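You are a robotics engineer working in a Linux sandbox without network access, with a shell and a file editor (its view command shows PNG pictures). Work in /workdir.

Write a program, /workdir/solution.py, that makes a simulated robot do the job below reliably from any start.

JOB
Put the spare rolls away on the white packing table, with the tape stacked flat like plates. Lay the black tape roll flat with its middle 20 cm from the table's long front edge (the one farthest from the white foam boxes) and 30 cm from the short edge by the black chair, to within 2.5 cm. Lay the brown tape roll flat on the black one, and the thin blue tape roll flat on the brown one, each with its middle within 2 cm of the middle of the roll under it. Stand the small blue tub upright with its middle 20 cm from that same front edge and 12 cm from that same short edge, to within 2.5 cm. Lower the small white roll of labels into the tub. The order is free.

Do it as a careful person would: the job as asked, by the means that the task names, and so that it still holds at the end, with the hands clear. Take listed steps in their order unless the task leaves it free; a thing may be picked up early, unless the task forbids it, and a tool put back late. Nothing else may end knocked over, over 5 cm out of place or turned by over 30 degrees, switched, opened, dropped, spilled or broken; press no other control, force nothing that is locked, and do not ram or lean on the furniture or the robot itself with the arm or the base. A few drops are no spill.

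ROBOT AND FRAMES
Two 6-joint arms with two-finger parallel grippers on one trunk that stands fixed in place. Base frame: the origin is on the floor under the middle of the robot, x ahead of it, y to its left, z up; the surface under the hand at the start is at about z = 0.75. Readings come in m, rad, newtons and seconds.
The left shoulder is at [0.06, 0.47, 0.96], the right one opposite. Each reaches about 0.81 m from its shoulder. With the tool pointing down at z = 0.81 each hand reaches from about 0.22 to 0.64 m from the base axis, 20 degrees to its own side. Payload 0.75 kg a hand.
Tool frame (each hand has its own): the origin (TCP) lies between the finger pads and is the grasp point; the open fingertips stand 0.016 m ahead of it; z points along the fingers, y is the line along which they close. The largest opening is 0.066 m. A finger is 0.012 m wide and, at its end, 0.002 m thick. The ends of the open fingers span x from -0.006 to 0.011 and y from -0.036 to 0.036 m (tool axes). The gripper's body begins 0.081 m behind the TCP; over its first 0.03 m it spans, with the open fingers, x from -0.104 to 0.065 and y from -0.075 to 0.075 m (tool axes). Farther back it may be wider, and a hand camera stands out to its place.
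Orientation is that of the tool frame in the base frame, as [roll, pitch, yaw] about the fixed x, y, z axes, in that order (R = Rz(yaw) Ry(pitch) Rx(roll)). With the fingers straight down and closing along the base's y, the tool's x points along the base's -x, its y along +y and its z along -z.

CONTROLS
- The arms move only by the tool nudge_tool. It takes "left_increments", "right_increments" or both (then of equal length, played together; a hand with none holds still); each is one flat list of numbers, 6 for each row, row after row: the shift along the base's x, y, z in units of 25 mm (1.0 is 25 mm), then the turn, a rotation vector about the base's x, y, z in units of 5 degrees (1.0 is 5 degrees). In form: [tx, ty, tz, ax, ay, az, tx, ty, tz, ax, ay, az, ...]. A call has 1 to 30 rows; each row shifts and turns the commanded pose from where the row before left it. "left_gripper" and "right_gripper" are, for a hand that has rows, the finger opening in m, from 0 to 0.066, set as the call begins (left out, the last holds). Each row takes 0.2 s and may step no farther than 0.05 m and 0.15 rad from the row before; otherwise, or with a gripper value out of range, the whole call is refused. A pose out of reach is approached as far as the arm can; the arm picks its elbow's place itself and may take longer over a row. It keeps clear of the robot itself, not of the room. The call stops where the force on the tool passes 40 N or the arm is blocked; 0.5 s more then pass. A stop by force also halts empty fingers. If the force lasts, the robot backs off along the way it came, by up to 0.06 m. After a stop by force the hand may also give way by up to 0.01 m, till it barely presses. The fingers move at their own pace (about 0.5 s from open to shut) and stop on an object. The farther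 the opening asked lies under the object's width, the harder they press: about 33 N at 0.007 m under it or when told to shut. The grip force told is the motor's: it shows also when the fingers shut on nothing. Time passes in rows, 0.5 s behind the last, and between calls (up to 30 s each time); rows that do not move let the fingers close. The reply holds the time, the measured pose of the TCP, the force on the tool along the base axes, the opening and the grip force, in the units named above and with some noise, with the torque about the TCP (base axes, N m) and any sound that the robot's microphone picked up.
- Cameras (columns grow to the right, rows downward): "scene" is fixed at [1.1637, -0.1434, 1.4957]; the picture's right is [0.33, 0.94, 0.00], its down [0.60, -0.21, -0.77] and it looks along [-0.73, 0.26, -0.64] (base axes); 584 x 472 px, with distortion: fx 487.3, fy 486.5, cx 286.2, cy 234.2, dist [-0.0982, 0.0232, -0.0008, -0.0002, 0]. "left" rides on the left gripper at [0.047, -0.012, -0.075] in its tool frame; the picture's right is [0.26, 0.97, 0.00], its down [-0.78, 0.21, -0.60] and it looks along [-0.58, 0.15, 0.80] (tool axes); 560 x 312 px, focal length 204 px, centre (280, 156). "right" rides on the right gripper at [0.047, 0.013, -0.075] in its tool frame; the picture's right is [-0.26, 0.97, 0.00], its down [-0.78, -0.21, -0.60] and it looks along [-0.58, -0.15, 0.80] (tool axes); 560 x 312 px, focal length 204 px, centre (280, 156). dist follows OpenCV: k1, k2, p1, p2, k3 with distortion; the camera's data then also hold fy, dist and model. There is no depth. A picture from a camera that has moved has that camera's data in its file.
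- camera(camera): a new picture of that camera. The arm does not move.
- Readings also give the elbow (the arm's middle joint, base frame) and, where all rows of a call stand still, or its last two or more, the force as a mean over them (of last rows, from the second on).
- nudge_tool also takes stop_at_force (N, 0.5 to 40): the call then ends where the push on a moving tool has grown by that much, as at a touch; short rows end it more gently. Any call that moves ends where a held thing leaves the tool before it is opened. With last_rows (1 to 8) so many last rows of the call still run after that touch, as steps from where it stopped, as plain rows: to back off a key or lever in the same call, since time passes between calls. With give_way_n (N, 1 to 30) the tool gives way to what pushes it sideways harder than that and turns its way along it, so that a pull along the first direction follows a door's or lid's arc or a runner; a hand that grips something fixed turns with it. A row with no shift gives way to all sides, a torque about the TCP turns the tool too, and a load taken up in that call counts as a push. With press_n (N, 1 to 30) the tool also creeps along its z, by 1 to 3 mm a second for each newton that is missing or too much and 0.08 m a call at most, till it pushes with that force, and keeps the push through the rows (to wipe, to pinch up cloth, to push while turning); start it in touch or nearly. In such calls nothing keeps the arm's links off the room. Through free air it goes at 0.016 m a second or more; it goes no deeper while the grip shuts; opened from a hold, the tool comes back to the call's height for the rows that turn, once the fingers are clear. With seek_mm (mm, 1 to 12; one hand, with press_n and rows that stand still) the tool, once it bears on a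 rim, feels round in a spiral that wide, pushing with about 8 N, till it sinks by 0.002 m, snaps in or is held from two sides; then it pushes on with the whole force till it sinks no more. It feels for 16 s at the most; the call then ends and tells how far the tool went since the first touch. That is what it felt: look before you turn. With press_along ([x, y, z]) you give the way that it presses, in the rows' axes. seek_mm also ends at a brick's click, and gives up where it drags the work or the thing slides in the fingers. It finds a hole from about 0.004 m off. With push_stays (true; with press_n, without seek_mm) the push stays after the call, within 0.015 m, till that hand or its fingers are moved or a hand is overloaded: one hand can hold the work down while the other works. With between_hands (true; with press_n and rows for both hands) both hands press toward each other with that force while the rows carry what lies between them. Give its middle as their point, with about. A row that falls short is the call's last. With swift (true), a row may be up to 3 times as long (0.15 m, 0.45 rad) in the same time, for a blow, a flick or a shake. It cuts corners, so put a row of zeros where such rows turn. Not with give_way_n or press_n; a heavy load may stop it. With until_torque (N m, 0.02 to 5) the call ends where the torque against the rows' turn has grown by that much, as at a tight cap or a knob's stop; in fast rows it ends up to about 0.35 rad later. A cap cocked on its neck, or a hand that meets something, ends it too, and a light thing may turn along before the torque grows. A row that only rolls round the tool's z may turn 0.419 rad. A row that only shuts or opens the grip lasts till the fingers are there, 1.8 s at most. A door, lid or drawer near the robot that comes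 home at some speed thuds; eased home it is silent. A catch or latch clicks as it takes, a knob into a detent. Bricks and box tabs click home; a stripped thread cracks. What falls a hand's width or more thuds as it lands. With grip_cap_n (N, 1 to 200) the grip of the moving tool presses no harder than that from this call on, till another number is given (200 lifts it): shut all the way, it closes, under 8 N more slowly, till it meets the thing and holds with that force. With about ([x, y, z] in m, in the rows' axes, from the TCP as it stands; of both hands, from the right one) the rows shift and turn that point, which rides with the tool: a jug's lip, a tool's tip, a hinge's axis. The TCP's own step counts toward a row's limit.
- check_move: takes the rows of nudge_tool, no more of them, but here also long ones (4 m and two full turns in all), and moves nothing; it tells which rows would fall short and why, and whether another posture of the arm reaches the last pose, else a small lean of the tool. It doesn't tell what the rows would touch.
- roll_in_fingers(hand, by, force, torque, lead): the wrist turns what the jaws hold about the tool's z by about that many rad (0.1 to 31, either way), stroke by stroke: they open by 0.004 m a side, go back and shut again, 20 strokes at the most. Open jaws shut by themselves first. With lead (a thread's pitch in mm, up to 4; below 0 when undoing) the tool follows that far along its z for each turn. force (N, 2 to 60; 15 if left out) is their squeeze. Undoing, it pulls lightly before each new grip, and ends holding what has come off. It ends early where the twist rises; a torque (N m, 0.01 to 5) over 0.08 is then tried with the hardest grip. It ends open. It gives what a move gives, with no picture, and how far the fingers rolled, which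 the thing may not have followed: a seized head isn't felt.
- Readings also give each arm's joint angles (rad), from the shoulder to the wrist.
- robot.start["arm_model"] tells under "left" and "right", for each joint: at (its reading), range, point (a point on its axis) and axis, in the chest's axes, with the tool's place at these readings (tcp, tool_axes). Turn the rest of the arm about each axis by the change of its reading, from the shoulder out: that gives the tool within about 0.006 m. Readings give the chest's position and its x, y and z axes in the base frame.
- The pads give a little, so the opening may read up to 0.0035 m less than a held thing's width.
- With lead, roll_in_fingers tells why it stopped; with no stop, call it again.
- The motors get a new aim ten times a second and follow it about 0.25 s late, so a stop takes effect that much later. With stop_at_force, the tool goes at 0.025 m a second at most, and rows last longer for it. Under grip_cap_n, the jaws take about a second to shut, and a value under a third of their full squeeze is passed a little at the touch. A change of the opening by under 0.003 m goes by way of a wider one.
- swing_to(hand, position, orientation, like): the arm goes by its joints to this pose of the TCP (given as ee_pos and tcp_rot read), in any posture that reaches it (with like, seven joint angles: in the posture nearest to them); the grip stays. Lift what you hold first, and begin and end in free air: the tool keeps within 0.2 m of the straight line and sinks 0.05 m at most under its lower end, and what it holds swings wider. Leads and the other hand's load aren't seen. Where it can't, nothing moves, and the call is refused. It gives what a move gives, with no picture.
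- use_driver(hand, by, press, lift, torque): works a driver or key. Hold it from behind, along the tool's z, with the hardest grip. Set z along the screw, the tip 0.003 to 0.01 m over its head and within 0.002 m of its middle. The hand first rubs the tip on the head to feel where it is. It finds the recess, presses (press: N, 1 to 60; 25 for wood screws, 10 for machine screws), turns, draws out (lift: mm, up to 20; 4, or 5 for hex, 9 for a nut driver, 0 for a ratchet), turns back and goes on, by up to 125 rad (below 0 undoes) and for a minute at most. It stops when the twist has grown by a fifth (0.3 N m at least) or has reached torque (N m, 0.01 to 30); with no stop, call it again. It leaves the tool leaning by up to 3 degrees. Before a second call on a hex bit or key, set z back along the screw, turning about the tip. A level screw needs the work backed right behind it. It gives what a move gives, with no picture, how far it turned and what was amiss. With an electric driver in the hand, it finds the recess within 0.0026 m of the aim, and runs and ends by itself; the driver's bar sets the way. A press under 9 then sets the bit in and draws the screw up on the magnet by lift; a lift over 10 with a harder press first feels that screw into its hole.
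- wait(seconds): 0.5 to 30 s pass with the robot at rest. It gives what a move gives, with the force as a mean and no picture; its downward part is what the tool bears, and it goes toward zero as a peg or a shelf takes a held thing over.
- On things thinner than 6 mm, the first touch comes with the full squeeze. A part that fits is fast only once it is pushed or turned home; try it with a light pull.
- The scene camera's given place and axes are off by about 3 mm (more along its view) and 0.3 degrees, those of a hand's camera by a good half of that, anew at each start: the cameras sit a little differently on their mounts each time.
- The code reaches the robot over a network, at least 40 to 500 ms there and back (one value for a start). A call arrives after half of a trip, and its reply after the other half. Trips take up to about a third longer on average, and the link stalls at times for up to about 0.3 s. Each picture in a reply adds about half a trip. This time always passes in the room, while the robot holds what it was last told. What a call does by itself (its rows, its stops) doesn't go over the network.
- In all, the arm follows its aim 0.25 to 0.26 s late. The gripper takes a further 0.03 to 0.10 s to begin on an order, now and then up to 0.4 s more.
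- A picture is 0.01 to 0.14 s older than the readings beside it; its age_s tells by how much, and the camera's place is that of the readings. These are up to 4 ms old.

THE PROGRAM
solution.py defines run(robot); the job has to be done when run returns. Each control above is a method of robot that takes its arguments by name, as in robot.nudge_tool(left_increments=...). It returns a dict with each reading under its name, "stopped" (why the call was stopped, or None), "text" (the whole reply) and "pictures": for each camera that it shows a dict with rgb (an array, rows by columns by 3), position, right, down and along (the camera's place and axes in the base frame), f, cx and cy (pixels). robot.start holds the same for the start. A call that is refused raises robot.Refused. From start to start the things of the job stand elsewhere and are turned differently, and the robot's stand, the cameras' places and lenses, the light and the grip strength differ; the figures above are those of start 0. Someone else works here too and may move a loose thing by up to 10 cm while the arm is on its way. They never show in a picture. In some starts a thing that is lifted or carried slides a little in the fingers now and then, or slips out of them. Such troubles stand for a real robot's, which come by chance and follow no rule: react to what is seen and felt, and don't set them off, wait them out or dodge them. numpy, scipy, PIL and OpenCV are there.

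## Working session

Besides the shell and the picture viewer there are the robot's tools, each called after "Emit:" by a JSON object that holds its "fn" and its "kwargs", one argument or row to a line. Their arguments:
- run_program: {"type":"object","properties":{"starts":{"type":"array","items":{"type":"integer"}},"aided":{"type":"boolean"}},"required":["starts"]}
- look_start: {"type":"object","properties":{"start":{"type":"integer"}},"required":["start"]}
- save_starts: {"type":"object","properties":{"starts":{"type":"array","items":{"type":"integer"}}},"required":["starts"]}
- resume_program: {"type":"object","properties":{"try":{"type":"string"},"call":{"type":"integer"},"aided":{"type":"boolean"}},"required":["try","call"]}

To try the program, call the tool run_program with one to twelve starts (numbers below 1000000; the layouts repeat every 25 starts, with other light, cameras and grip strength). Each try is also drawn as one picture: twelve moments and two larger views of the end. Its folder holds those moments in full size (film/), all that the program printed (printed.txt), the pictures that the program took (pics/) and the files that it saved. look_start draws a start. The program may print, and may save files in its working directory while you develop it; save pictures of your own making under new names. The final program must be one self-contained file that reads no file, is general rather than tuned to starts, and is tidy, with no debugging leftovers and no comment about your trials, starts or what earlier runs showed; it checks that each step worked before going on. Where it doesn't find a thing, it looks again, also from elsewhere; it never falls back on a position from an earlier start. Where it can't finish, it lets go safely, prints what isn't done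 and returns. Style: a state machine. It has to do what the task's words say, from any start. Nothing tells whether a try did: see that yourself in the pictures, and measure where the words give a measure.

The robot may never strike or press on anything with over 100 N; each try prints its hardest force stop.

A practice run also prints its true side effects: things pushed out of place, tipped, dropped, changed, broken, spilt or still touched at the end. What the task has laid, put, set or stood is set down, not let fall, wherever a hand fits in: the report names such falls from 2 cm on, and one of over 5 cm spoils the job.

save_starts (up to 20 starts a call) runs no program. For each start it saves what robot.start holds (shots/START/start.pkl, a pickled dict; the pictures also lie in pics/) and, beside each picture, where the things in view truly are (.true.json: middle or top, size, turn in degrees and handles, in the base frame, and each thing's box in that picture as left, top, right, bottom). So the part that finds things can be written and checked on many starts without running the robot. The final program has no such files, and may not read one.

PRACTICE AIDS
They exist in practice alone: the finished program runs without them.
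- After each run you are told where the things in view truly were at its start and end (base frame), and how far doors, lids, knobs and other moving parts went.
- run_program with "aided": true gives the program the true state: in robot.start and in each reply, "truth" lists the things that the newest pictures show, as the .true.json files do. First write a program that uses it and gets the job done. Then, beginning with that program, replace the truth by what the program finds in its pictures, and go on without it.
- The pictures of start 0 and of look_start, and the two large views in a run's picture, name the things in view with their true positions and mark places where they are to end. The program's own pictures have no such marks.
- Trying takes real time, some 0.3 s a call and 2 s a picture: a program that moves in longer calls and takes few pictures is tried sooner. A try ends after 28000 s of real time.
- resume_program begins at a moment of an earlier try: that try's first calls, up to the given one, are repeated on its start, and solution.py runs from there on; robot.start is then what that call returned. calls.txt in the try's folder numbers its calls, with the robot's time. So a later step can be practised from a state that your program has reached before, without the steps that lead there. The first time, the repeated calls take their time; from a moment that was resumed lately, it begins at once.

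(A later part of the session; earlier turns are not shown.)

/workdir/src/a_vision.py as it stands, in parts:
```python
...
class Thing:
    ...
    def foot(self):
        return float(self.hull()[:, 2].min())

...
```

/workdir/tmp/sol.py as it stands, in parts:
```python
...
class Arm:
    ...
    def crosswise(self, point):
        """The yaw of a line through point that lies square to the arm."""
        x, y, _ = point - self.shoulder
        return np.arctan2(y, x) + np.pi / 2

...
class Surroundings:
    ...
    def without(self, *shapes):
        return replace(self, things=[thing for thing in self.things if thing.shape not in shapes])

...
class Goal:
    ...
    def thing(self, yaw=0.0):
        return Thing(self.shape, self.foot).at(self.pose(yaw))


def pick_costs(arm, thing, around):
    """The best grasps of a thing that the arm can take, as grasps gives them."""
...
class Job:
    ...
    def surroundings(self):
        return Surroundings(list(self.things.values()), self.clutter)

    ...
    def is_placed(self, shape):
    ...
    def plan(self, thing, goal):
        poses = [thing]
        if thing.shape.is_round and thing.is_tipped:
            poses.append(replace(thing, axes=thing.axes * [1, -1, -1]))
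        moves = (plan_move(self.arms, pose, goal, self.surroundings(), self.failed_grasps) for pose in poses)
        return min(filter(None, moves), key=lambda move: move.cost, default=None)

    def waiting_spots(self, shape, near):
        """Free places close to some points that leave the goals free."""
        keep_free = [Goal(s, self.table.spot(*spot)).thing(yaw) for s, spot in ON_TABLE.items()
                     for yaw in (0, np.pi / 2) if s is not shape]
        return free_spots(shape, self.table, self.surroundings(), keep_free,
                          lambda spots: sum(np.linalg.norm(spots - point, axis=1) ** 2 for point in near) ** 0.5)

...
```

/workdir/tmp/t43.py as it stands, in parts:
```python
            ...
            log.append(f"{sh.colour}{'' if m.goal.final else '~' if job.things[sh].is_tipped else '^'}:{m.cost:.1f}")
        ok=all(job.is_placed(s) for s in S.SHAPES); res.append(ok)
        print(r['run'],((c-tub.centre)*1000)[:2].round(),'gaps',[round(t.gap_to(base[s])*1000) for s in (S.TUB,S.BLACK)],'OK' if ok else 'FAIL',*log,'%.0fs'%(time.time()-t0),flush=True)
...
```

```bash
cd /workdir/tmp; python - <<'E'
s=open('t43.py').read()
s=s.replace("        ok=all(","""        if not job.is_placed(S.LABELS):
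            job.things={**base,S.LABELS:t}; ar=job.surroundings().without(S.LABELS)
            pk=[min([9e9]+list(S.pick_costs(a,t,ar)[2])) for a in job.arms]
            sp=job.waiting_spots(S.LABELS,[t.centre]); 
            log.append(f"| at {(c[:2]*1000).round()} head {np.degrees(np.arctan2(t.axes[1,2],t.axes[0,2])):.0f} picks {np.minimum(pk,99)} spots {[tuple((g.foot[:2]*100).round().astype(int).tolist()) for g in sp]}")
            if min(pk)<99:
              for g in sp:
                o=[]
                for a in job.arms:
                    ly=replace(g,posture=t.axes,best_yaw=a.crosswise(g.foot)-np.arctan2(t.axes[1,2],t.axes[0,2])); m=job.plan(t,ly); o.append('-' if not m else '1' if not job.plan(ly.thing(m.yaw),g) else '2')
                log.append(''.join(o))
        ok=all(""").replace("ok=all(job.is_placed(s) for s in S.SHAPES)","ok=job.is_placed(S.LABELS)")
open('t43.py','w').write(s)
E
timeout 560 python t43.py '009_*' 1 > a.txt & timeout 560 python t43.py '02[2]_*' 2 > b.txt; wait; cat a.txt b.txt | grep FAIL
```

```text
009_start108 [-85.  94.] gaps [16, 21] FAIL blue:0.3 | at [303. -41.] head -10 picks [1.3 1.4] spots [(29, -4), (25, -10), (25, 2), (27, 10), (25, -18), (49, -4)] 11 11 11 11 11 11 5s
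009_start110 [-91. 119.] gaps [45, 18] FAIL blue:0.1 | at [292.  35.] head -68 picks [99. 99.] spots [(27, 2), (25, 10), (25, -6), (27, 18), (33, 22), (25, -14)] 1s
009_start112 [-126.   29.] gaps [28, 92] FAIL blue:0.2 | at [258.  -7.] head -172 picks [1.4 1.4] spots [(25, 0), (25, -8), (29, 6), (25, 12), (31, -12), (25, 20)] 11 11 11 11 11 11 4s
009_start112 [-101.  104.] gaps [70, 38] FAIL blue:0.2 | at [283.  68.] head 138 picks [2.3 1.6] spots [(27, 6), (25, 14), (25, -2), (27, 22), (25, -10), (49, 6)] 11 11 11 11 11 11 3s
022_start128 [-23.  93.] gaps [4, 4] FAIL blue:0.0 | at [359.  -3.] head 153 picks [99. 99.] spots [(29, 0), (49, 0), (25, -6), (25, 6), (53, -6), (27, 14)] 1s
022_start147 [-133.   32.] gaps [29, 95] FAIL blue:0.2 | at [248. -82.] head 18 picks [2.2 1.5] spots [(25, -8), (25, -16), (29, -2), (25, 4), (25, 12), (49, -2)] 11 11 11 11 11 11 4s
022_start189 [-84. 135.] gaps [54, 1] FAIL blue:0.1 | at [301.  74.] head -78 picks [99. 99.] spots [(27, 4), (25, 12), (27, 20), (25, -4), (33, 24), (49, 4)] 1s
022_start70 [-62.  90.] gaps [16, 9] FAIL blue:0.3 | at [320. -97.] head 18 picks [99. 99.] spots [(27, -10), (25, -2), (25, -18), (49, -10), (27, 6), (29, -26)] 1s
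```

```bash
cd /workdir; ls; wc -l src/*.py; cat tmp/dev.sh tmp/build.sh; ls runs | tail -30
```

```text
pics
runs
shots
solution.py
src
start0
tmp
  494 src/a_vision.py
  244 src/b_scene.py
  256 src/c_arm.py
  227 src/d_plan.py
   89 src/dev.py
  450 src/e_job.py
   42 src/scen.py
 1802 total
cat /workdir/src/[a-z]_*.py > /workdir/tmp/sol.py; cat /workdir/tmp/sol.py /workdir/src/dev.py > /workdir/solution.py
cat /workdir/src/[a-z]_*.py > /workdir/tmp/sol.py
010_start201
010_start202
010_start204
010_start205
011_start206
011_start207
011_start208
011_start209
011_start210
011_start211
011_start212
011_start225
012_start0
013_start204
013_start208
013_start212
013_start213
017_start53
017_start69
017_start90
022_start127
022_start128
022_start147
022_start17
022_start189
022_start70
023_start127
023_start204
023_start208
023_start213
```

```bash
cd /workdir; cat src/e_job.py
```

```text
# ---------------------------------------------------------------- the job

ORDER = (BLACK, BROWN, TUB, LABELS, BLUE)
ON_TABLE = {BLACK: (0.20, 0.30), TUB: (0.20, 0.12)}     # from the front edge and the short edge
SUPPORT = {BROWN: BLACK, BLUE: BROWN, LABELS: TUB}
ALLOWED_MISS = 0.017
WANTED_MISS = 0.012     # a thing that is still free is set down anew if it is farther off
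# How far a thing may be from where it is expected in a hand camera's picture: shifts, then turns.
UNCALIBRATED = np.array([0.024, 0.024, 0.012, 0.06, 0.06, 0.06])
RESTING = np.array([0.003, 0.003, 0.002, 0.015, 0.015, 0.02])
LEANING = np.array([0.02, 0.02, 0.01, 0.15, 0.15, 0.15])
HELD = np.array([0.002, 0.001, 0.0015, 0.02, 0.02, 0.02])       # in the tool's axes
SLID = np.array([0.004, 0.001, 0.01, 0.03, 0.08, 0.03])         # in the tool's axes
MOST_TRIES = 12         # to move one thing
MOST_SET_DOWNS = 6      # with one grip


def lies_over(other, thing):
    """Whether other rests or leans on thing, and so has to go before thing can be lifted."""
    raised = other.top > thing.top and (other.lean > 0.02 or other.foot > TABLE_Z + 0.02)
    overhang = other.hull()[other.hull()[:, 2] > thing.top - 0.012]
    overhang[:, 2] = thing.centre[2]
    return rests_on(other, thing) or (raised and np.any(thing.distance(overhang, hollow=False) < -0.004))


class Job:
    """The state machine. Each state does one step, checks it and returns the next state."""

    def __init__(self, robot):
        self.robot = robot
        self.arms = [Arm(robot, side) for side in ("left", "right")]
        self.things = {}        # all that rest, by shape
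        self.table = None
        self.clutter = np.ones((1, 1))
        self.move = None
        self.held = None        # the shape in the hand
        self.set_downs = 0
        self.tries = Counter()
        self.failed_grasps = []
        self.fallen = set()     # the shapes that slipped out and were not set down since
        self.exacting = True    # whether a thing that lies just well enough is still moved

    # -- seeing

    def others(self, shape):
        return [thing for thing in self.things.values() if thing.shape is not shape]

    def surroundings(self):
        return Surroundings(list(self.things.values()), self.clutter)

    def in_hand(self):
        return self.move.thing.at(self.move.arm.pose @ np.linalg.inv(self.move.hold))

    def scene_picture(self):
        picture = Picture(self.robot.camera(camera="scene")["pictures"]["scene"])
        for arm in self.arms:
            for part in arm.body_parts():
                picture.cover(picture.hidden, part, 3)
        return picture

    def scene_changed(self):
        """Look whether something was moved while the arm was on its way."""
        picture = self.scene_picture()
        if self.held:
            picture.cover(picture.hidden, self.in_hand().hull(), 6)
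        gone = [shape for shape, thing in self.things.items()
                if thing.shown and seems_gone(picture, thing, self.others(shape))]
        found = find_things(picture, self.table, gone, self.things)
        changed = changes(self.things, found)
        self.things = {shape: thing if shape in changed else self.things[shape]
                       for shape, thing in found.items()}
        return bool(changed)

    def look(self, arm, picture=None):
        """A hand camera's picture, after the arm was calibrated on the known things in it."""
        picture = picture or arm.picture()
        reach = 0.016 if arm.sightings else 0.04
        pairs = []
        for shape, known in self.things.items():
            others = self.others(shape)
            near = np.linalg.norm(known.centre - picture.eye) < 0.4
            if near and known.shown and known.lean < 0.1 and in_view(picture, known, others) > 0.45:
                seen = fit_close_up(picture, known, others, flat_shifts(reach, 0.004), UNCALIBRATED)
                if seen.quality > 0.65 and seen.offset_from(known.centre) < 1.2 * reach:
                    pairs.append((seen, known))
        arm.calibrate(picture, pairs)
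        return picture

    def locate(self, picture, known):
        """Where a hand camera's picture shows a resting thing, or None if it is not about there."""
        spread = LEANING if known.is_propped else RESTING
        seen = fit_close_up(picture, known, self.others(known.shape), flat_shifts(0.02, 0.004), spread)
        return seen if seen.quality > DOUBTFUL and seen.offset_from(known.centre) < 0.02 else None

    def grip_is_right(self):
        shape = self.move.thing.shape
        width = 2 * shape.radius if shape is LABELS else shape.wall
        return max(width - 0.007, 0.0007) < self.move.arm.gap < width + 0.011

    def check_hold(self):
        """Measure how the thing sits in the fingers. The picture taken, or None if it is gone."""
        move, arm = self.move, self.move.arm
        picture = arm.picture()
        tool, guess = arm.pose, self.in_hand()
        slides = grid(np.arange(-0.012, 0.013, 0.004), [0.0], np.arange(-0.008, 0.025, 0.004)) @ tool[:3, :3].T
        below = [other for other in self.others(self.held) if other.top < guess.centre[2]]
        seen = fit_close_up(picture, guess, below, np.zeros((1, 3)), HELD, tool)
        if seen.quality < SURE:
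            turned = [guess.moved(turn(angle * tool[:3, 1]), tool[:3, 3]) for angle in np.radians([0, 12, -12])]
            slid = max((fit_close_up(picture, thing, below, slides, SLID, tool) for thing in turned),
                       key=lambda thing: thing.quality)
            seen = slid if slid.quality > seen.quality + 0.15 else seen
        if seen.quality > DOUBTFUL:
            move.hold = np.linalg.inv(seen.pose) @ tool
        if not self.grip_is_right():
            return None
        picture.cover(picture.hidden, self.in_hand().hull(), 4)
        return picture

    # -- knowing what is left to do

    def goal_for(self, shape):
        """Where a shape is to end, or None while what it is to rest on is not in place."""
        if shape in SUPPORT:
            under = SUPPORT[shape]
            return Goal.upon(shape, self.things[under]) if self.is_placed(under) else None
        goal = Goal(shape, self.table.spot(*ON_TABLE[shape]))
        if shape is TUB and LABELS in self.things:
            ends = np.array([goal.foot, self.things[LABELS].centre])
            bringer = min(self.arms, key=lambda arm: np.linalg.norm(ends - arm.shoulder, axis=1).max())
            goal.best_yaw = bringer.crosswise(goal.foot)
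        return goal

    def is_placed(self, shape):
        thing, goal = self.things.get(shape), self.table and self.goal_for(shape)
        if not thing or not goal:
            return False
        may_improve = self.exacting and self.tries[shape] < MOST_TRIES / 3 and not self.on_top_of(thing)
        if may_improve and shape in self.fallen:
            return False
        if shape is LABELS:
            return rests_on(thing, goal.under)
        return (thing.lean < 0.1 and abs(thing.foot - goal.foot[2]) < 0.012
                and thing.offset_from(goal.foot) < (WANTED_MISS if may_improve else ALLOWED_MISS))

    def on_top_of(self, thing):
        return [other for other in self.others(thing.shape) if lies_over(other, thing)]

    def in_the_way(self, goal):
        """The things that take up the room at a goal, other than the one that is to bear it."""
        room = goal.thing(self.table.yaw + np.pi / 2)
        bearer = goal.under.shape if goal.under else None
        return [other for other in self.others(goal.shape)
                if other.shape is not bearer and room.gap_to(other) < 0.008]

    def plan(self, thing, goal):
        poses = [thing]
        if thing.shape.is_round and thing.is_tipped:
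            poses.append(replace(thing, axes=thing.axes * [1, -1, -1]))
        moves = (plan_move(self.arms, pose, goal, self.surroundings(), self.failed_grasps) for pose in poses)
        return min(filter(None, moves), key=lambda move: move.cost, default=None)

    def waiting_spots(self, shape, near):
        """Free places close to some points that leave the goals free."""
        keep_free = [Goal(s, self.table.spot(*spot)).thing(yaw) for s, spot in ON_TABLE.items()
                     for yaw in (0, np.pi / 2) if s is not shape]
        return free_spots(shape, self.table, self.surroundings(), keep_free,
                          lambda spots: sum(np.linalg.norm(spots - point, axis=1) ** 2 for point in near) ** 0.5)

    def plan_first(self, thing, ways):
        """The first move of the easiest of the ways, each of which is a list of goals."""
        best, least = None, np.inf
        for way in ways:
            moves, cost, now = [], 3 * thing.offset_from(way[0].foot), thing
            for goal in way:
                move = self.plan(now, goal)
                if not move or (cost := cost + move.cost) > least:
                    break
                moves.append(move)
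                now = goal.thing(move.yaw)
            else:
                best, least = moves[0], cost
        return best

    def plan_aside(self, thing, *goals):
        """A move to a free spot from which the goals can then be reached."""
        near = [thing.centre] + [goal.foot for goal in goals] * 2
        return self.plan_first(thing, [[spot, *goals] for spot in self.waiting_spots(thing.shape, near)])

    def plan_turn(self, thing):
        """A move that lays a tipped roll square to an arm, which can then stand it up."""
        heading = np.arctan2(thing.axes[1, 2], thing.axes[0, 2])
        spots = self.waiting_spots(thing.shape, [thing.centre]) if thing.is_tipped else []
        return self.plan_first(thing, [
            [replace(spot, posture=thing.axes, best_yaw=arm.crosswise(spot.foot) - heading), spot]
            for spot in spots for arm in self.arms])

    def possible_moves(self):
        """Moves straight to a goal first, then those that make one possible."""
        may_move = [shape for shape in ORDER if shape in self.things and self.tries[shape] < MOST_TRIES]
        due = [(self.things[shape], self.goal_for(shape)) for shape in may_move
               if self.goal_for(shape) and not self.is_placed(shape)]
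        for thing, goal in due:
            if not self.on_top_of(thing) + self.in_the_way(goal):
                yield self.plan(thing, goal) or self.plan_aside(thing, goal) or self.plan_turn(thing)
        for thing, goal in due:
            close = [other for other in self.others(thing.shape)
                     if not self.is_placed(other.shape) and other.gap_to(thing) < 0.05]
            for other in self.on_top_of(thing) + self.in_the_way(goal) or close:
                while self.on_top_of(other):
                    other = max(self.on_top_of(other), key=lambda upper: upper.top)
                if other.shape in may_move:
                    yield self.plan_aside(other)

    def aim_held(self, goals):
        """Take the first of the goals at which the hand can set down what it holds."""
        move = self.move
        for goal in goals:
            if goal and not self.in_the_way(goal):
                yaws, cost = place_costs(move.arm, goal, move.hold[None], move.arm.pose[None], self.surroundings())
                if np.isfinite(cost.min()):
                    move.goal, move.yaw = goal, yaws[np.argmin(cost)]
                    return True
        return False

    def unseen(self):
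        seen = [thing.shape for thing in self.things.values() if thing.shown and thing.quality > FOUND]
        return [shape for shape in SHAPES if shape not in seen]

    # -- the states

    def survey(self):
        """With the arms parked, find the things and the table."""
        for arm in self.arms:
            if not any(arm.park() for _ in range(4)):
                return self.finish
        for _ in range(2):
            picture = self.scene_picture()
            self.things = find_things(picture, self.table, SHAPES, self.things)
            self.table = self.table or find_table([picture], self.things.values())
            if self.table:
                self.clutter = find_clutter(picture, self.table, self.things.values())
                if not self.unseen():
                    return self.choose
        return self.search

    def search(self):
        """Look with the hand cameras for what the scene camera does not show."""
        scene, missing = self.scene_picture(), self.unseen()
        for arm in self.arms:
            for waist, out in ((0.9, 0.3), (1.1, 0.48), (0.55, 0.48), (0.2, 0.3)):
                if self.table and not missing:
                    break
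                arm.travel(arm.pointing_down(-arm.outward * waist, out, TRAVEL_Z))
                picture = self.look(arm)
                known = {shape: thing for shape, thing in self.things.items() if shape not in missing}
                for shape, thing in find_things(picture, self.table, missing, known).items():
                    if shape in missing and thing.quality > FOUND:
                        self.things[shape] = replace(thing, shown=0.0)
                        missing.remove(shape)
                self.table = self.table or find_table([scene, picture], self.things.values())
            arm.park()
        if not self.table:
            return self.finish
        self.clutter = find_clutter(scene, self.table, self.things.values())
        return self.choose

    def choose(self):
        self.move = next(filter(None, self.possible_moves()), None)
        if self.move:
            thing = self.move.thing
            self.things[thing.shape] = thing
            self.tries[thing.shape] += 1
            return self.approach
        if self.exacting:
            self.exacting = False
            return self.choose
        return self.finish

    def approach(self):
        move = self.move
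        view = shifted(backed_off(move.grasp, HOVER), 0.025 * move.grasp[:3, 0])
        arrived = move.arm.grip(OPENING[move.thing.shape]) and move.arm.travel(view)
        return self.descend if arrived and not self.scene_changed() else self.withdraw

    def descend(self):
        """Bring the fingers round the thing, with a look before each stage and one at the end."""
        move, arm = self.move, self.move.arm
        shape = move.thing.shape
        steepness = max(-move.grasp[2, 2], 0.5)
        tips_above = min((move.thing.top + 0.03 - move.grasp[2, 3]) / steepness, HOVER)
        for _ in range(7):
            seen = self.locate(self.look(arm), self.things[shape])
            if shape is LABELS and move.thing.is_tipped and not (seen and seen.quality > SURE):
                seen = move.thing       # in the hand's shade its side looks like the table
            if not seen:
                break
            move.thing = seen
            aside, across, ahead = arm.miss(move.grasp) @ move.grasp[:3, :3]
            in_line = max(abs(aside), abs(across)) < (0.003 if shape is LABELS else 0.005)
            if in_line and abs(ahead) < 0.004:
                return self.grip
            if ahead > tips_above + 0.01 or (not in_line and ahead > 0.02):
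                moved = arm.settle(backed_off(move.grasp, tips_above))
            else:
                moved = arm.go(move.grasp, pace=0.01, free=False)
                moved = moved and arm.miss(move.grasp) @ move.grasp[:3, 2] < 0.009 and arm.settle(move.grasp)
            if not moved:
                break
        self.failed_grasps.append(move.grasp)
        return self.withdraw

    def grip(self):
        move, arm = self.move, self.move.arm
        arm.grip(0.0)
        if not self.grip_is_right():
            self.failed_grasps.append(move.grasp)
            return self.release
        centred = shifted(arm.pose, arm.pose[:3, 1] * (arm.miss(move.grasp) @ arm.pose[:3, 1]))
        move.hold = move.hold @ np.linalg.inv(move.grasp) @ centred
        self.held, self.set_downs = move.thing.shape, 0
        del self.things[self.held]
        return self.lift

    def lift(self):
        arm = self.move.arm
        arm.go(shifted(arm.pose, UP * 0.03), pace=0.01)
        return self.carry if self.check_hold() else self.lost

    def carry(self):
        """Take the thing to its goal or, if that is no longer fit for it, to a free spot."""
        move = self.move
        self.set_downs += 1
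        goals = [self.goal_for(self.held) if move.goal.final else move.goal]
        if self.set_downs > MOST_SET_DOWNS / 2 or not self.aim_held(goals):
            spots = [replace(spot, posture=move.goal.posture)
                     for spot in self.waiting_spots(self.held, [self.in_hand().centre])]
            if self.set_downs > MOST_SET_DOWNS or not self.aim_held(spots):
                return self.put_back
        arrived = move.arm.go(*route(move, self.surroundings()), pace=0.03)
        if not arrived:
            return self.carry if self.check_hold() else self.lost
        return self.align

    def align(self):
        """Above the goal, check the grip and what the thing is to rest on."""
        move, arm = self.move, self.move.arm
        picture = self.check_hold()
        if not picture:
            return self.lost
        if self.scene_changed():
            return self.carry
        under = move.goal.under
        if under and in_view(self.look(arm, picture), under, self.others(under.shape)) > 0.3:
            seen = self.locate(picture, under)
            if seen:
                move.goal = Goal.upon(self.held, seen)
        above = under.top if under else TABLE_Z
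        settled = arm.settle(shifted(move.place, UP * (above + 0.014 - move.goal.foot[2])))
        if not self.grip_is_right():
            return self.lost
        return self.lower if settled else self.rise

    def lower(self):
        """Go down in steps till the hand no longer follows: the thing then rests."""
        move, arm = self.move, self.move.arm
        above = -arm.miss(move.place)[2]
        for height in [*np.arange(above - 0.03, 0.015, -0.03), 0.005, -0.002, -0.008, -0.014, -0.02]:
            moved = arm.go(shifted(move.place, UP * height), pace=0.008, free=False)
            if not self.grip_is_right():
                return self.lost
            before, above = above, -arm.miss(move.place)[2]
            if not moved or above - height > 0.014 or (height < -0.005 and before - above < 0.003):
                return self.check_rest if above < 0.009 else self.rise
        return self.rise

    def rise(self):
        """The thing did not come to rest where it should: lift it and look again."""
        move, arm = self.move, self.move.arm
        top = move.goal.under.top if move.goal.under else TABLE_Z
        arm.go(shifted(arm.pose, UP * max(top + 0.03 - self.in_hand().foot, 0.015)), pace=0.01)
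        if not self.check_hold():
            return self.lost
        self.scene_changed()
        return self.carry

    def check_rest(self):
        """Before letting go of a tape roll, measure with the scene camera where it lies."""
        move, arm = self.move, self.move.arm
        if move.goal.final and self.held in TAPES and self.set_downs < 3:
            goal = self.goal_for(self.held)
            seen = fit_near(self.scene_picture(), move.goal.thing(), self.others(self.held), 0.025)
            if seen.quality > SURE and seen.shown > 0.5 and seen.offset_from(goal.foot) > 0.007:
                self.set_downs += 1
                move.goal.foot = move.goal.foot + (goal.foot - seen.centre) * [1, 1, 0]
                arm.go(shifted(arm.pose, UP * 0.012), pace=0.008)
                return self.lower if arm.settle(shifted(move.place, UP * 0.012)) else self.rise
        return self.release

    def put_back(self):
        """There is no place for the thing: take it back to where it was picked up."""
        move, arm = self.move, self.move.arm
        foot = np.r_[move.thing.centre[:2], move.thing.foot]
        move.goal, move.yaw = Goal(self.held, foot, final=False, posture=move.thing.axes), 0.0
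        arm.go(arm.high_above(arm.pose), arm.high_above(move.place), shifted(move.place, 0.02 * UP))
        arm.go(shifted(move.place, -0.004 * UP), pace=0.008, free=False)
        return self.release

    def release(self):
        move, arm = self.move, self.move.arm
        if self.held:
            self.things[self.held] = move.goal.thing(move.yaw)
            self.fallen.discard(self.held)
            self.held = None
        arm.grip(OPENING[move.thing.shape])
        return self.withdraw

    def lost(self):
        """The thing slipped out; the next survey looks for it."""
        self.fallen.add(self.held)
        self.held = None
        self.move.arm.grip(OPENING[self.move.thing.shape])
        return self.withdraw

    def withdraw(self):
        arm = self.move.arm
        if arm.pose[2, 3] < TRAVEL_Z - 0.08:
            arm.go(backed_off(arm.pose, 0.06), pace=0.015)
        return self.survey

    def finish(self):
        for shape in ORDER:
            if not self.table:
                print(f"Not done: the {shape.name} has no place, as the table's edges were not found.")
            elif shape not in self.things:
                print(f"Not done: the {shape.name} was not found.")
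            elif not self.is_placed(shape):
                print(f"Not done: the {shape.name} is not in its place.")
            elif shape in self.fallen:
                print(f"Not done: the {shape.name} fell into its place and could not be set down anew.")
        return None


def run(robot):
    job = Job(robot)
    state = job.survey
    while state:
        state = state()
```

```bash
cd /workdir; cat src/d_plan.py
```

```text
# ---------------------------------------------------------------- planning

HOVER = 0.1         # how far back along the fingers a grasp begins
CARRY_GAP = 0.025   # kept between a carried thing and all else
OPENING = {BLACK: 0.046, BROWN: 0.044, BLUE: 0.046, TUB: 0.036, LABELS: WIDE_OPEN}
GRIP_DEPTH = {BLACK: 0.016, BROWN: 0.016, BLUE: 0.003, TUB: 0.013, LABELS: 0.012}
SHALLOW_GRIP = 0.003


def upright_holds(shape, depth, lean):
    """Poses in a thing's frame: across the labels, or on the wall of a tape roll or the tub."""
    top = UP * (shape.height / 2 - depth)
    if shape is LABELS:
        return frame(yaw_matrix(np.radians(np.arange(0, 360, 15))), top)
    holds = []
    for axes in yaw_matrix(np.radians(np.arange(0, 360, 15 if shape.is_round else 90))):
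        out = axes[:, 1]
        taper = abs(out[:2]) @ shape.taper / shape.height
        wall = abs(out[:2]) @ shape.straight + shape.radius - shape.wall / 2 - taper * depth
        holds += [frame(axes @ turn_about(0, -taper - lean) @ yaw_matrix(side), top + wall * out)
                  for side in (0, np.pi)]
    return np.array(holds)


@cache
def grasps(shape):
    """Tool poses in a thing's frame before and after the fingers shut, and what each grasp costs.

    For a far thing the fingers may lean off its wall; shutting them then tips it up into line.
    """
    corners = FINGER_WEDGE[:7]
    finger = np.vstack([corners + part * (corner - corners) for corner in corners for part in (0.25, 0.5)])
    fingers = np.vstack(on_both_fingers(finger, OPENING[shape]))
    kinds = [(depth, np.arange(-50, 51, 10)) for depth in sorted({GRIP_DEPTH[shape], SHALLOW_GRIP})]
    if shape is LABELS:     # across its middle, for when it lies on its side
        kinds.append((shape.height / 2, np.r_[-130:-39:10, 40:131:10]))
    found = []
    for depth, angles in kinds:
        tilts = frame(turn_about(1, np.pi + np.radians(angles)), np.zeros(3))
        for lean in np.radians([0] if shape is LABELS else [0, 15, 30, 45]):
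            before, after = ((upright_holds(shape, depth, angle)[:, None] @ tilts).reshape(-1, 4, 4)
                             for angle in (lean, 0.0))
            room = Thing(shape, np.zeros(3)).distance(placed_at(before, fingers)).min(-1)
            cost = 40 * abs(GRIP_DEPTH[shape] - depth) + 3 * lean + 2 * (lean > 0)
            cost += 3 * ramp(room, 0.008, 0.0) ** 2 * (shape is not LABELS)
            found.append((before[room > 0], after[room > 0], cost[room > 0]))
    return [np.concatenate(column) for column in zip(*found)]


def hand_points(opening):
    """Points on the outside of the fingers, and on the underside of the hand, in the tool frame."""
    parts = np.linspace(0, 1, 4)[:, None]
    flanks = [FINGER_WEDGE[a] + parts * (FINGER_WEDGE[b] - FINGER_WEDGE[a]) for a, b in ((2, 5), (3, 6))]
    finger = np.vstack([*flanks, FINGER_WEDGE[7:9], FINGER_KNUCKLE[[2, 9]]])
    body = [grid([-0.03, 0.03], np.linspace(-0.075, 0.075, 5), [-0.08]),
            grid([-0.104, -0.07, 0.065], [-0.03, 0.03], [-0.08, -0.13])]
    return np.vstack(on_both_fingers(finger, opening)), np.vstack(body)


@dataclass
class Surroundings:
    """What a hand or a carried thing must keep clear of."""
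    things: list
    clutter: np.ndarray     # distance from unknown things over the table's grid
    entered: tuple = ()     # the shapes that the fingers may reach into

    def without(self, *shapes):
        return replace(self, things=[thing for thing in self.things if thing.shape not in shapes])

    def from_solids(self, points):
        outside = np.maximum(PLATFORM[0] - UP - points, points - PLATFORM[1])
        gaps = [np.linalg.norm(np.maximum(outside, 0), axis=-1)]
        gaps += [thing.distance(points, hollow=thing.shape in self.entered) for thing in self.things]
        return np.min(gaps, 0)

    def from_clutter(self, points):
        """Unknown things are taken for heaps that rise from their outline."""
        cells = (points[..., :2] - np.array(SEARCH_AREA)[:, 0]) / CELL
        flat = map_coordinates(self.clutter, np.moveaxis(cells, -1, 0), order=1, mode="nearest")
        return np.maximum(flat, 0.7 * (points[..., 2] - TABLE_Z - 0.02 + flat))

    def crowding(self, poses, opening):
        """How tight it is for the hand at these poses; infinite where it would touch."""
        fingers, body = (placed_at(poses, points) for points in hand_points(opening))
        hand = np.concatenate([fingers, body], -2)
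        gap = np.minimum(self.from_solids(hand).min(-1), body[..., 2].min(-1) - TABLE_Z - 0.008)
        cost = 2 * ramp(gap, 0.03, 0.004) ** 2 + ramp(self.from_clutter(hand).min(-1), 0.025, -0.01) ** 2
        return np.where((gap < 0.004) | (fingers[..., 2].min(-1) < TABLE_Z - 0.002), np.inf, cost)


@dataclass
class Goal:
    """Where the middle of a shape's foot is to rest, on or in which thing, and which way up."""
    shape: Shape
    foot: np.ndarray
    under: Thing = None
    final: bool = True
    best_yaw: float = None
    posture: np.ndarray = field(default_factory=lambda: np.eye(3))

    @classmethod
    def upon(cls, shape, under):
        rise = TUB_FLOOR - TUB.height / 2 if under.shape is TUB else under.shape.height / 2
        return cls(shape, under.centre + UP * rise, under)

    def pose(self, yaw):
        below = Thing(self.shape, np.zeros(3), self.posture).foot
        return frame(yaw_matrix(yaw) @ self.posture, self.foot - UP * below)

    def thing(self, yaw=0.0):
        return Thing(self.shape, self.foot).at(self.pose(yaw))


def pick_costs(arm, thing, around):
    """The best grasps of a thing that the arm can take, as grasps gives them."""
    around = replace(around, entered=tuple(other.shape for other in around.things if rests_on(thing, other)))
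    entries, holds, cost = grasps(thing.shape)
    poses = thing.pose @ entries
    cost = cost + arm.strain(poses)
    cost += 0.3 * np.minimum(arm.strain(shifted(poses, 0.06 * UP)), 5)
    cost += 0.3 * np.minimum(arm.strain(backed_off(poses, HOVER)), 5)
    able = np.isfinite(cost)
    cost[able] += np.max([around.crowding(backed_off(poses[able], back), OPENING[thing.shape])
                          for back in (0.0, 0.05)], 0)
    best = np.argsort(cost)[:min(np.isfinite(cost).sum(), 300)]
    return entries[best], holds[best], cost[best]


def place_costs(arm, goal, holds, start, around):
    """Yaws at the goal, and the cost of each hold with each yaw; start holds the tool's poses before."""
    yaws = np.radians(np.arange(0, 360, 10))
    poses = goal.pose(yaws) @ holds[:, None]
    rise = 0.11 if goal.under and goal.under.shape is TUB else 0.04
    cost = arm.strain(poses) + 0.5 * arm.strain(shifted(poses, rise * UP))
    twisted = abs(arm.joints_for(poses)[..., 5] - arm.joints_for(start)[:, None, 5])
    cost += np.where(twisted < 2.0, 0.15 * twisted ** 2, np.inf)
    if goal.best_yaw is not None:
        cost += np.sin(yaws - goal.best_yaw) ** 2
    if goal.under and goal.under.shape is TUB:
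        across = abs(poses[..., :3, 1] @ goal.under.axes[:, 1])
        cost += np.where((across < 0.3) & (poses[..., 2, 2] < -0.82), 10 * across ** 2, np.inf)
    if goal.under:
        around = around.without(goal.under.shape)
    if not goal.shape.is_round:
        gap = around.from_solids(placed_at(goal.pose(yaws), Thing(goal.shape, np.zeros(3)).hull())).min(-1)
        cost += np.where(gap > 0.004, 2 * ramp(gap, 0.03, 0.004) ** 2, np.inf)
    able = np.isfinite(cost)
    cost[able] += around.crowding(poses[able], OPENING[goal.shape])
    return yaws, cost


@dataclass
class Move:
    """One thing to be taken from where it is to a goal."""
    arm: Arm
    thing: Thing
    goal: Goal
    entry: np.ndarray   # the tool's pose in the thing's frame before the fingers shut
    hold: np.ndarray    # and after
    yaw: float          # of the thing at the goal
    cost: float

    @property
    def grasp(self):
        return self.thing.pose @ self.entry

    @property
    def place(self):
        return self.goal.pose(self.yaw) @ self.hold


def plan_move(arms, thing, goal, around, failed=()):
    """The easiest way for one of the arms, unlike the failed grasps, or None."""
    around = around.without(thing.shape)
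    moves = []
    for arm in arms:
        entries, holds, pick = pick_costs(arm, thing, around)
        if not len(holds):
            continue
        start = thing.pose @ entries
        for grasp in failed:
            pick += 0.6 * ramp(np.linalg.norm(start - grasp, axis=(1, 2)), 1.0, 0.2)
        yaws, cost = place_costs(arm, goal, holds, start, around)
        cost += pick[:, None]
        i, j = np.unravel_index(np.argmin(cost), cost.shape)
        if np.isfinite(cost[i, j]):
            moves.append(Move(arm, thing, goal, entries[i], holds[i], yaws[j], cost[i, j]))
    return min(moves, key=lambda move: move.cost, default=None)


def free_spots(shape, table, around, keep_free, cost):
    """Goals on bare table for a thing that has to wait, the cheapest first and well spread."""
    spots = grid(*(np.arange(low, high, 0.02) for low, high in SEARCH_AREA), [TABLE_Z])
    around = replace(around, things=around.without(shape).things + keep_free)
    room = np.min([table.margin(spots) + 0.01, around.from_clutter(spots),
                   around.from_solids(spots + 0.02 * UP)], 0) - shape.extent
    spots, room = spots[room > 0.02], room[room > 0.02]
    chosen = []
    for spot in spots[np.argsort(cost(spots) - 2 * np.minimum(room, 0.05))]:
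        if all(np.linalg.norm(spot - other) > 0.07 for other in chosen):
            chosen.append(spot)
    return [Goal(shape, spot, final=False) for spot in chosen[:6]]


def route(move, around):
    """A low way for the loaded hand that ends above the goal, round or over what stands between."""
    start, end = move.arm.pose, move.place
    way = (end - start)[:3, 3] * [1, 1, 0]
    load = placed_at(np.linalg.inv(move.hold), Thing(move.thing.shape, np.zeros(3)).hull()[::3])
    points = np.vstack([load, *hand_points(move.arm.gap)])
    parts = np.linspace(0, 1, int(np.linalg.norm(way) / 0.025) + 4)
    lifts = np.arange(0, 0.25, 0.01)
    routes = []
    for swerve in np.array([0, 0.2, -0.2, 0.4, -0.4]):
        poses = shifted(poses_between(start, end, parts),
                        np.outer(swerve * np.sin(np.pi * parts), np.cross(UP, way)))
        lowest = placed_at(poses, points)[..., 2].min(-1)
        poses = shifted(poses, np.outer(TABLE_Z + CARRY_GAP - lowest, UP))
        swept = placed_at(shifted(poses[:, None], np.outer(lifts, UP)), points)
        blocked = np.minimum(around.from_solids(swept), around.from_clutter(swept) + 0.01).min(-1) < CARRY_GAP
        lift = maximum_filter1d(np.max(blocked * (lifts + 0.01), 1), 3)
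        poses = shifted(poses, np.outer(lift, UP))
        cost = lift.mean() + 0.03 * abs(swerve) + 0.02 * np.minimum(move.arm.strain(poses), 5).max()
        routes.append((cost, poses))
    return min(routes, key=lambda route: route[0])[1]
```

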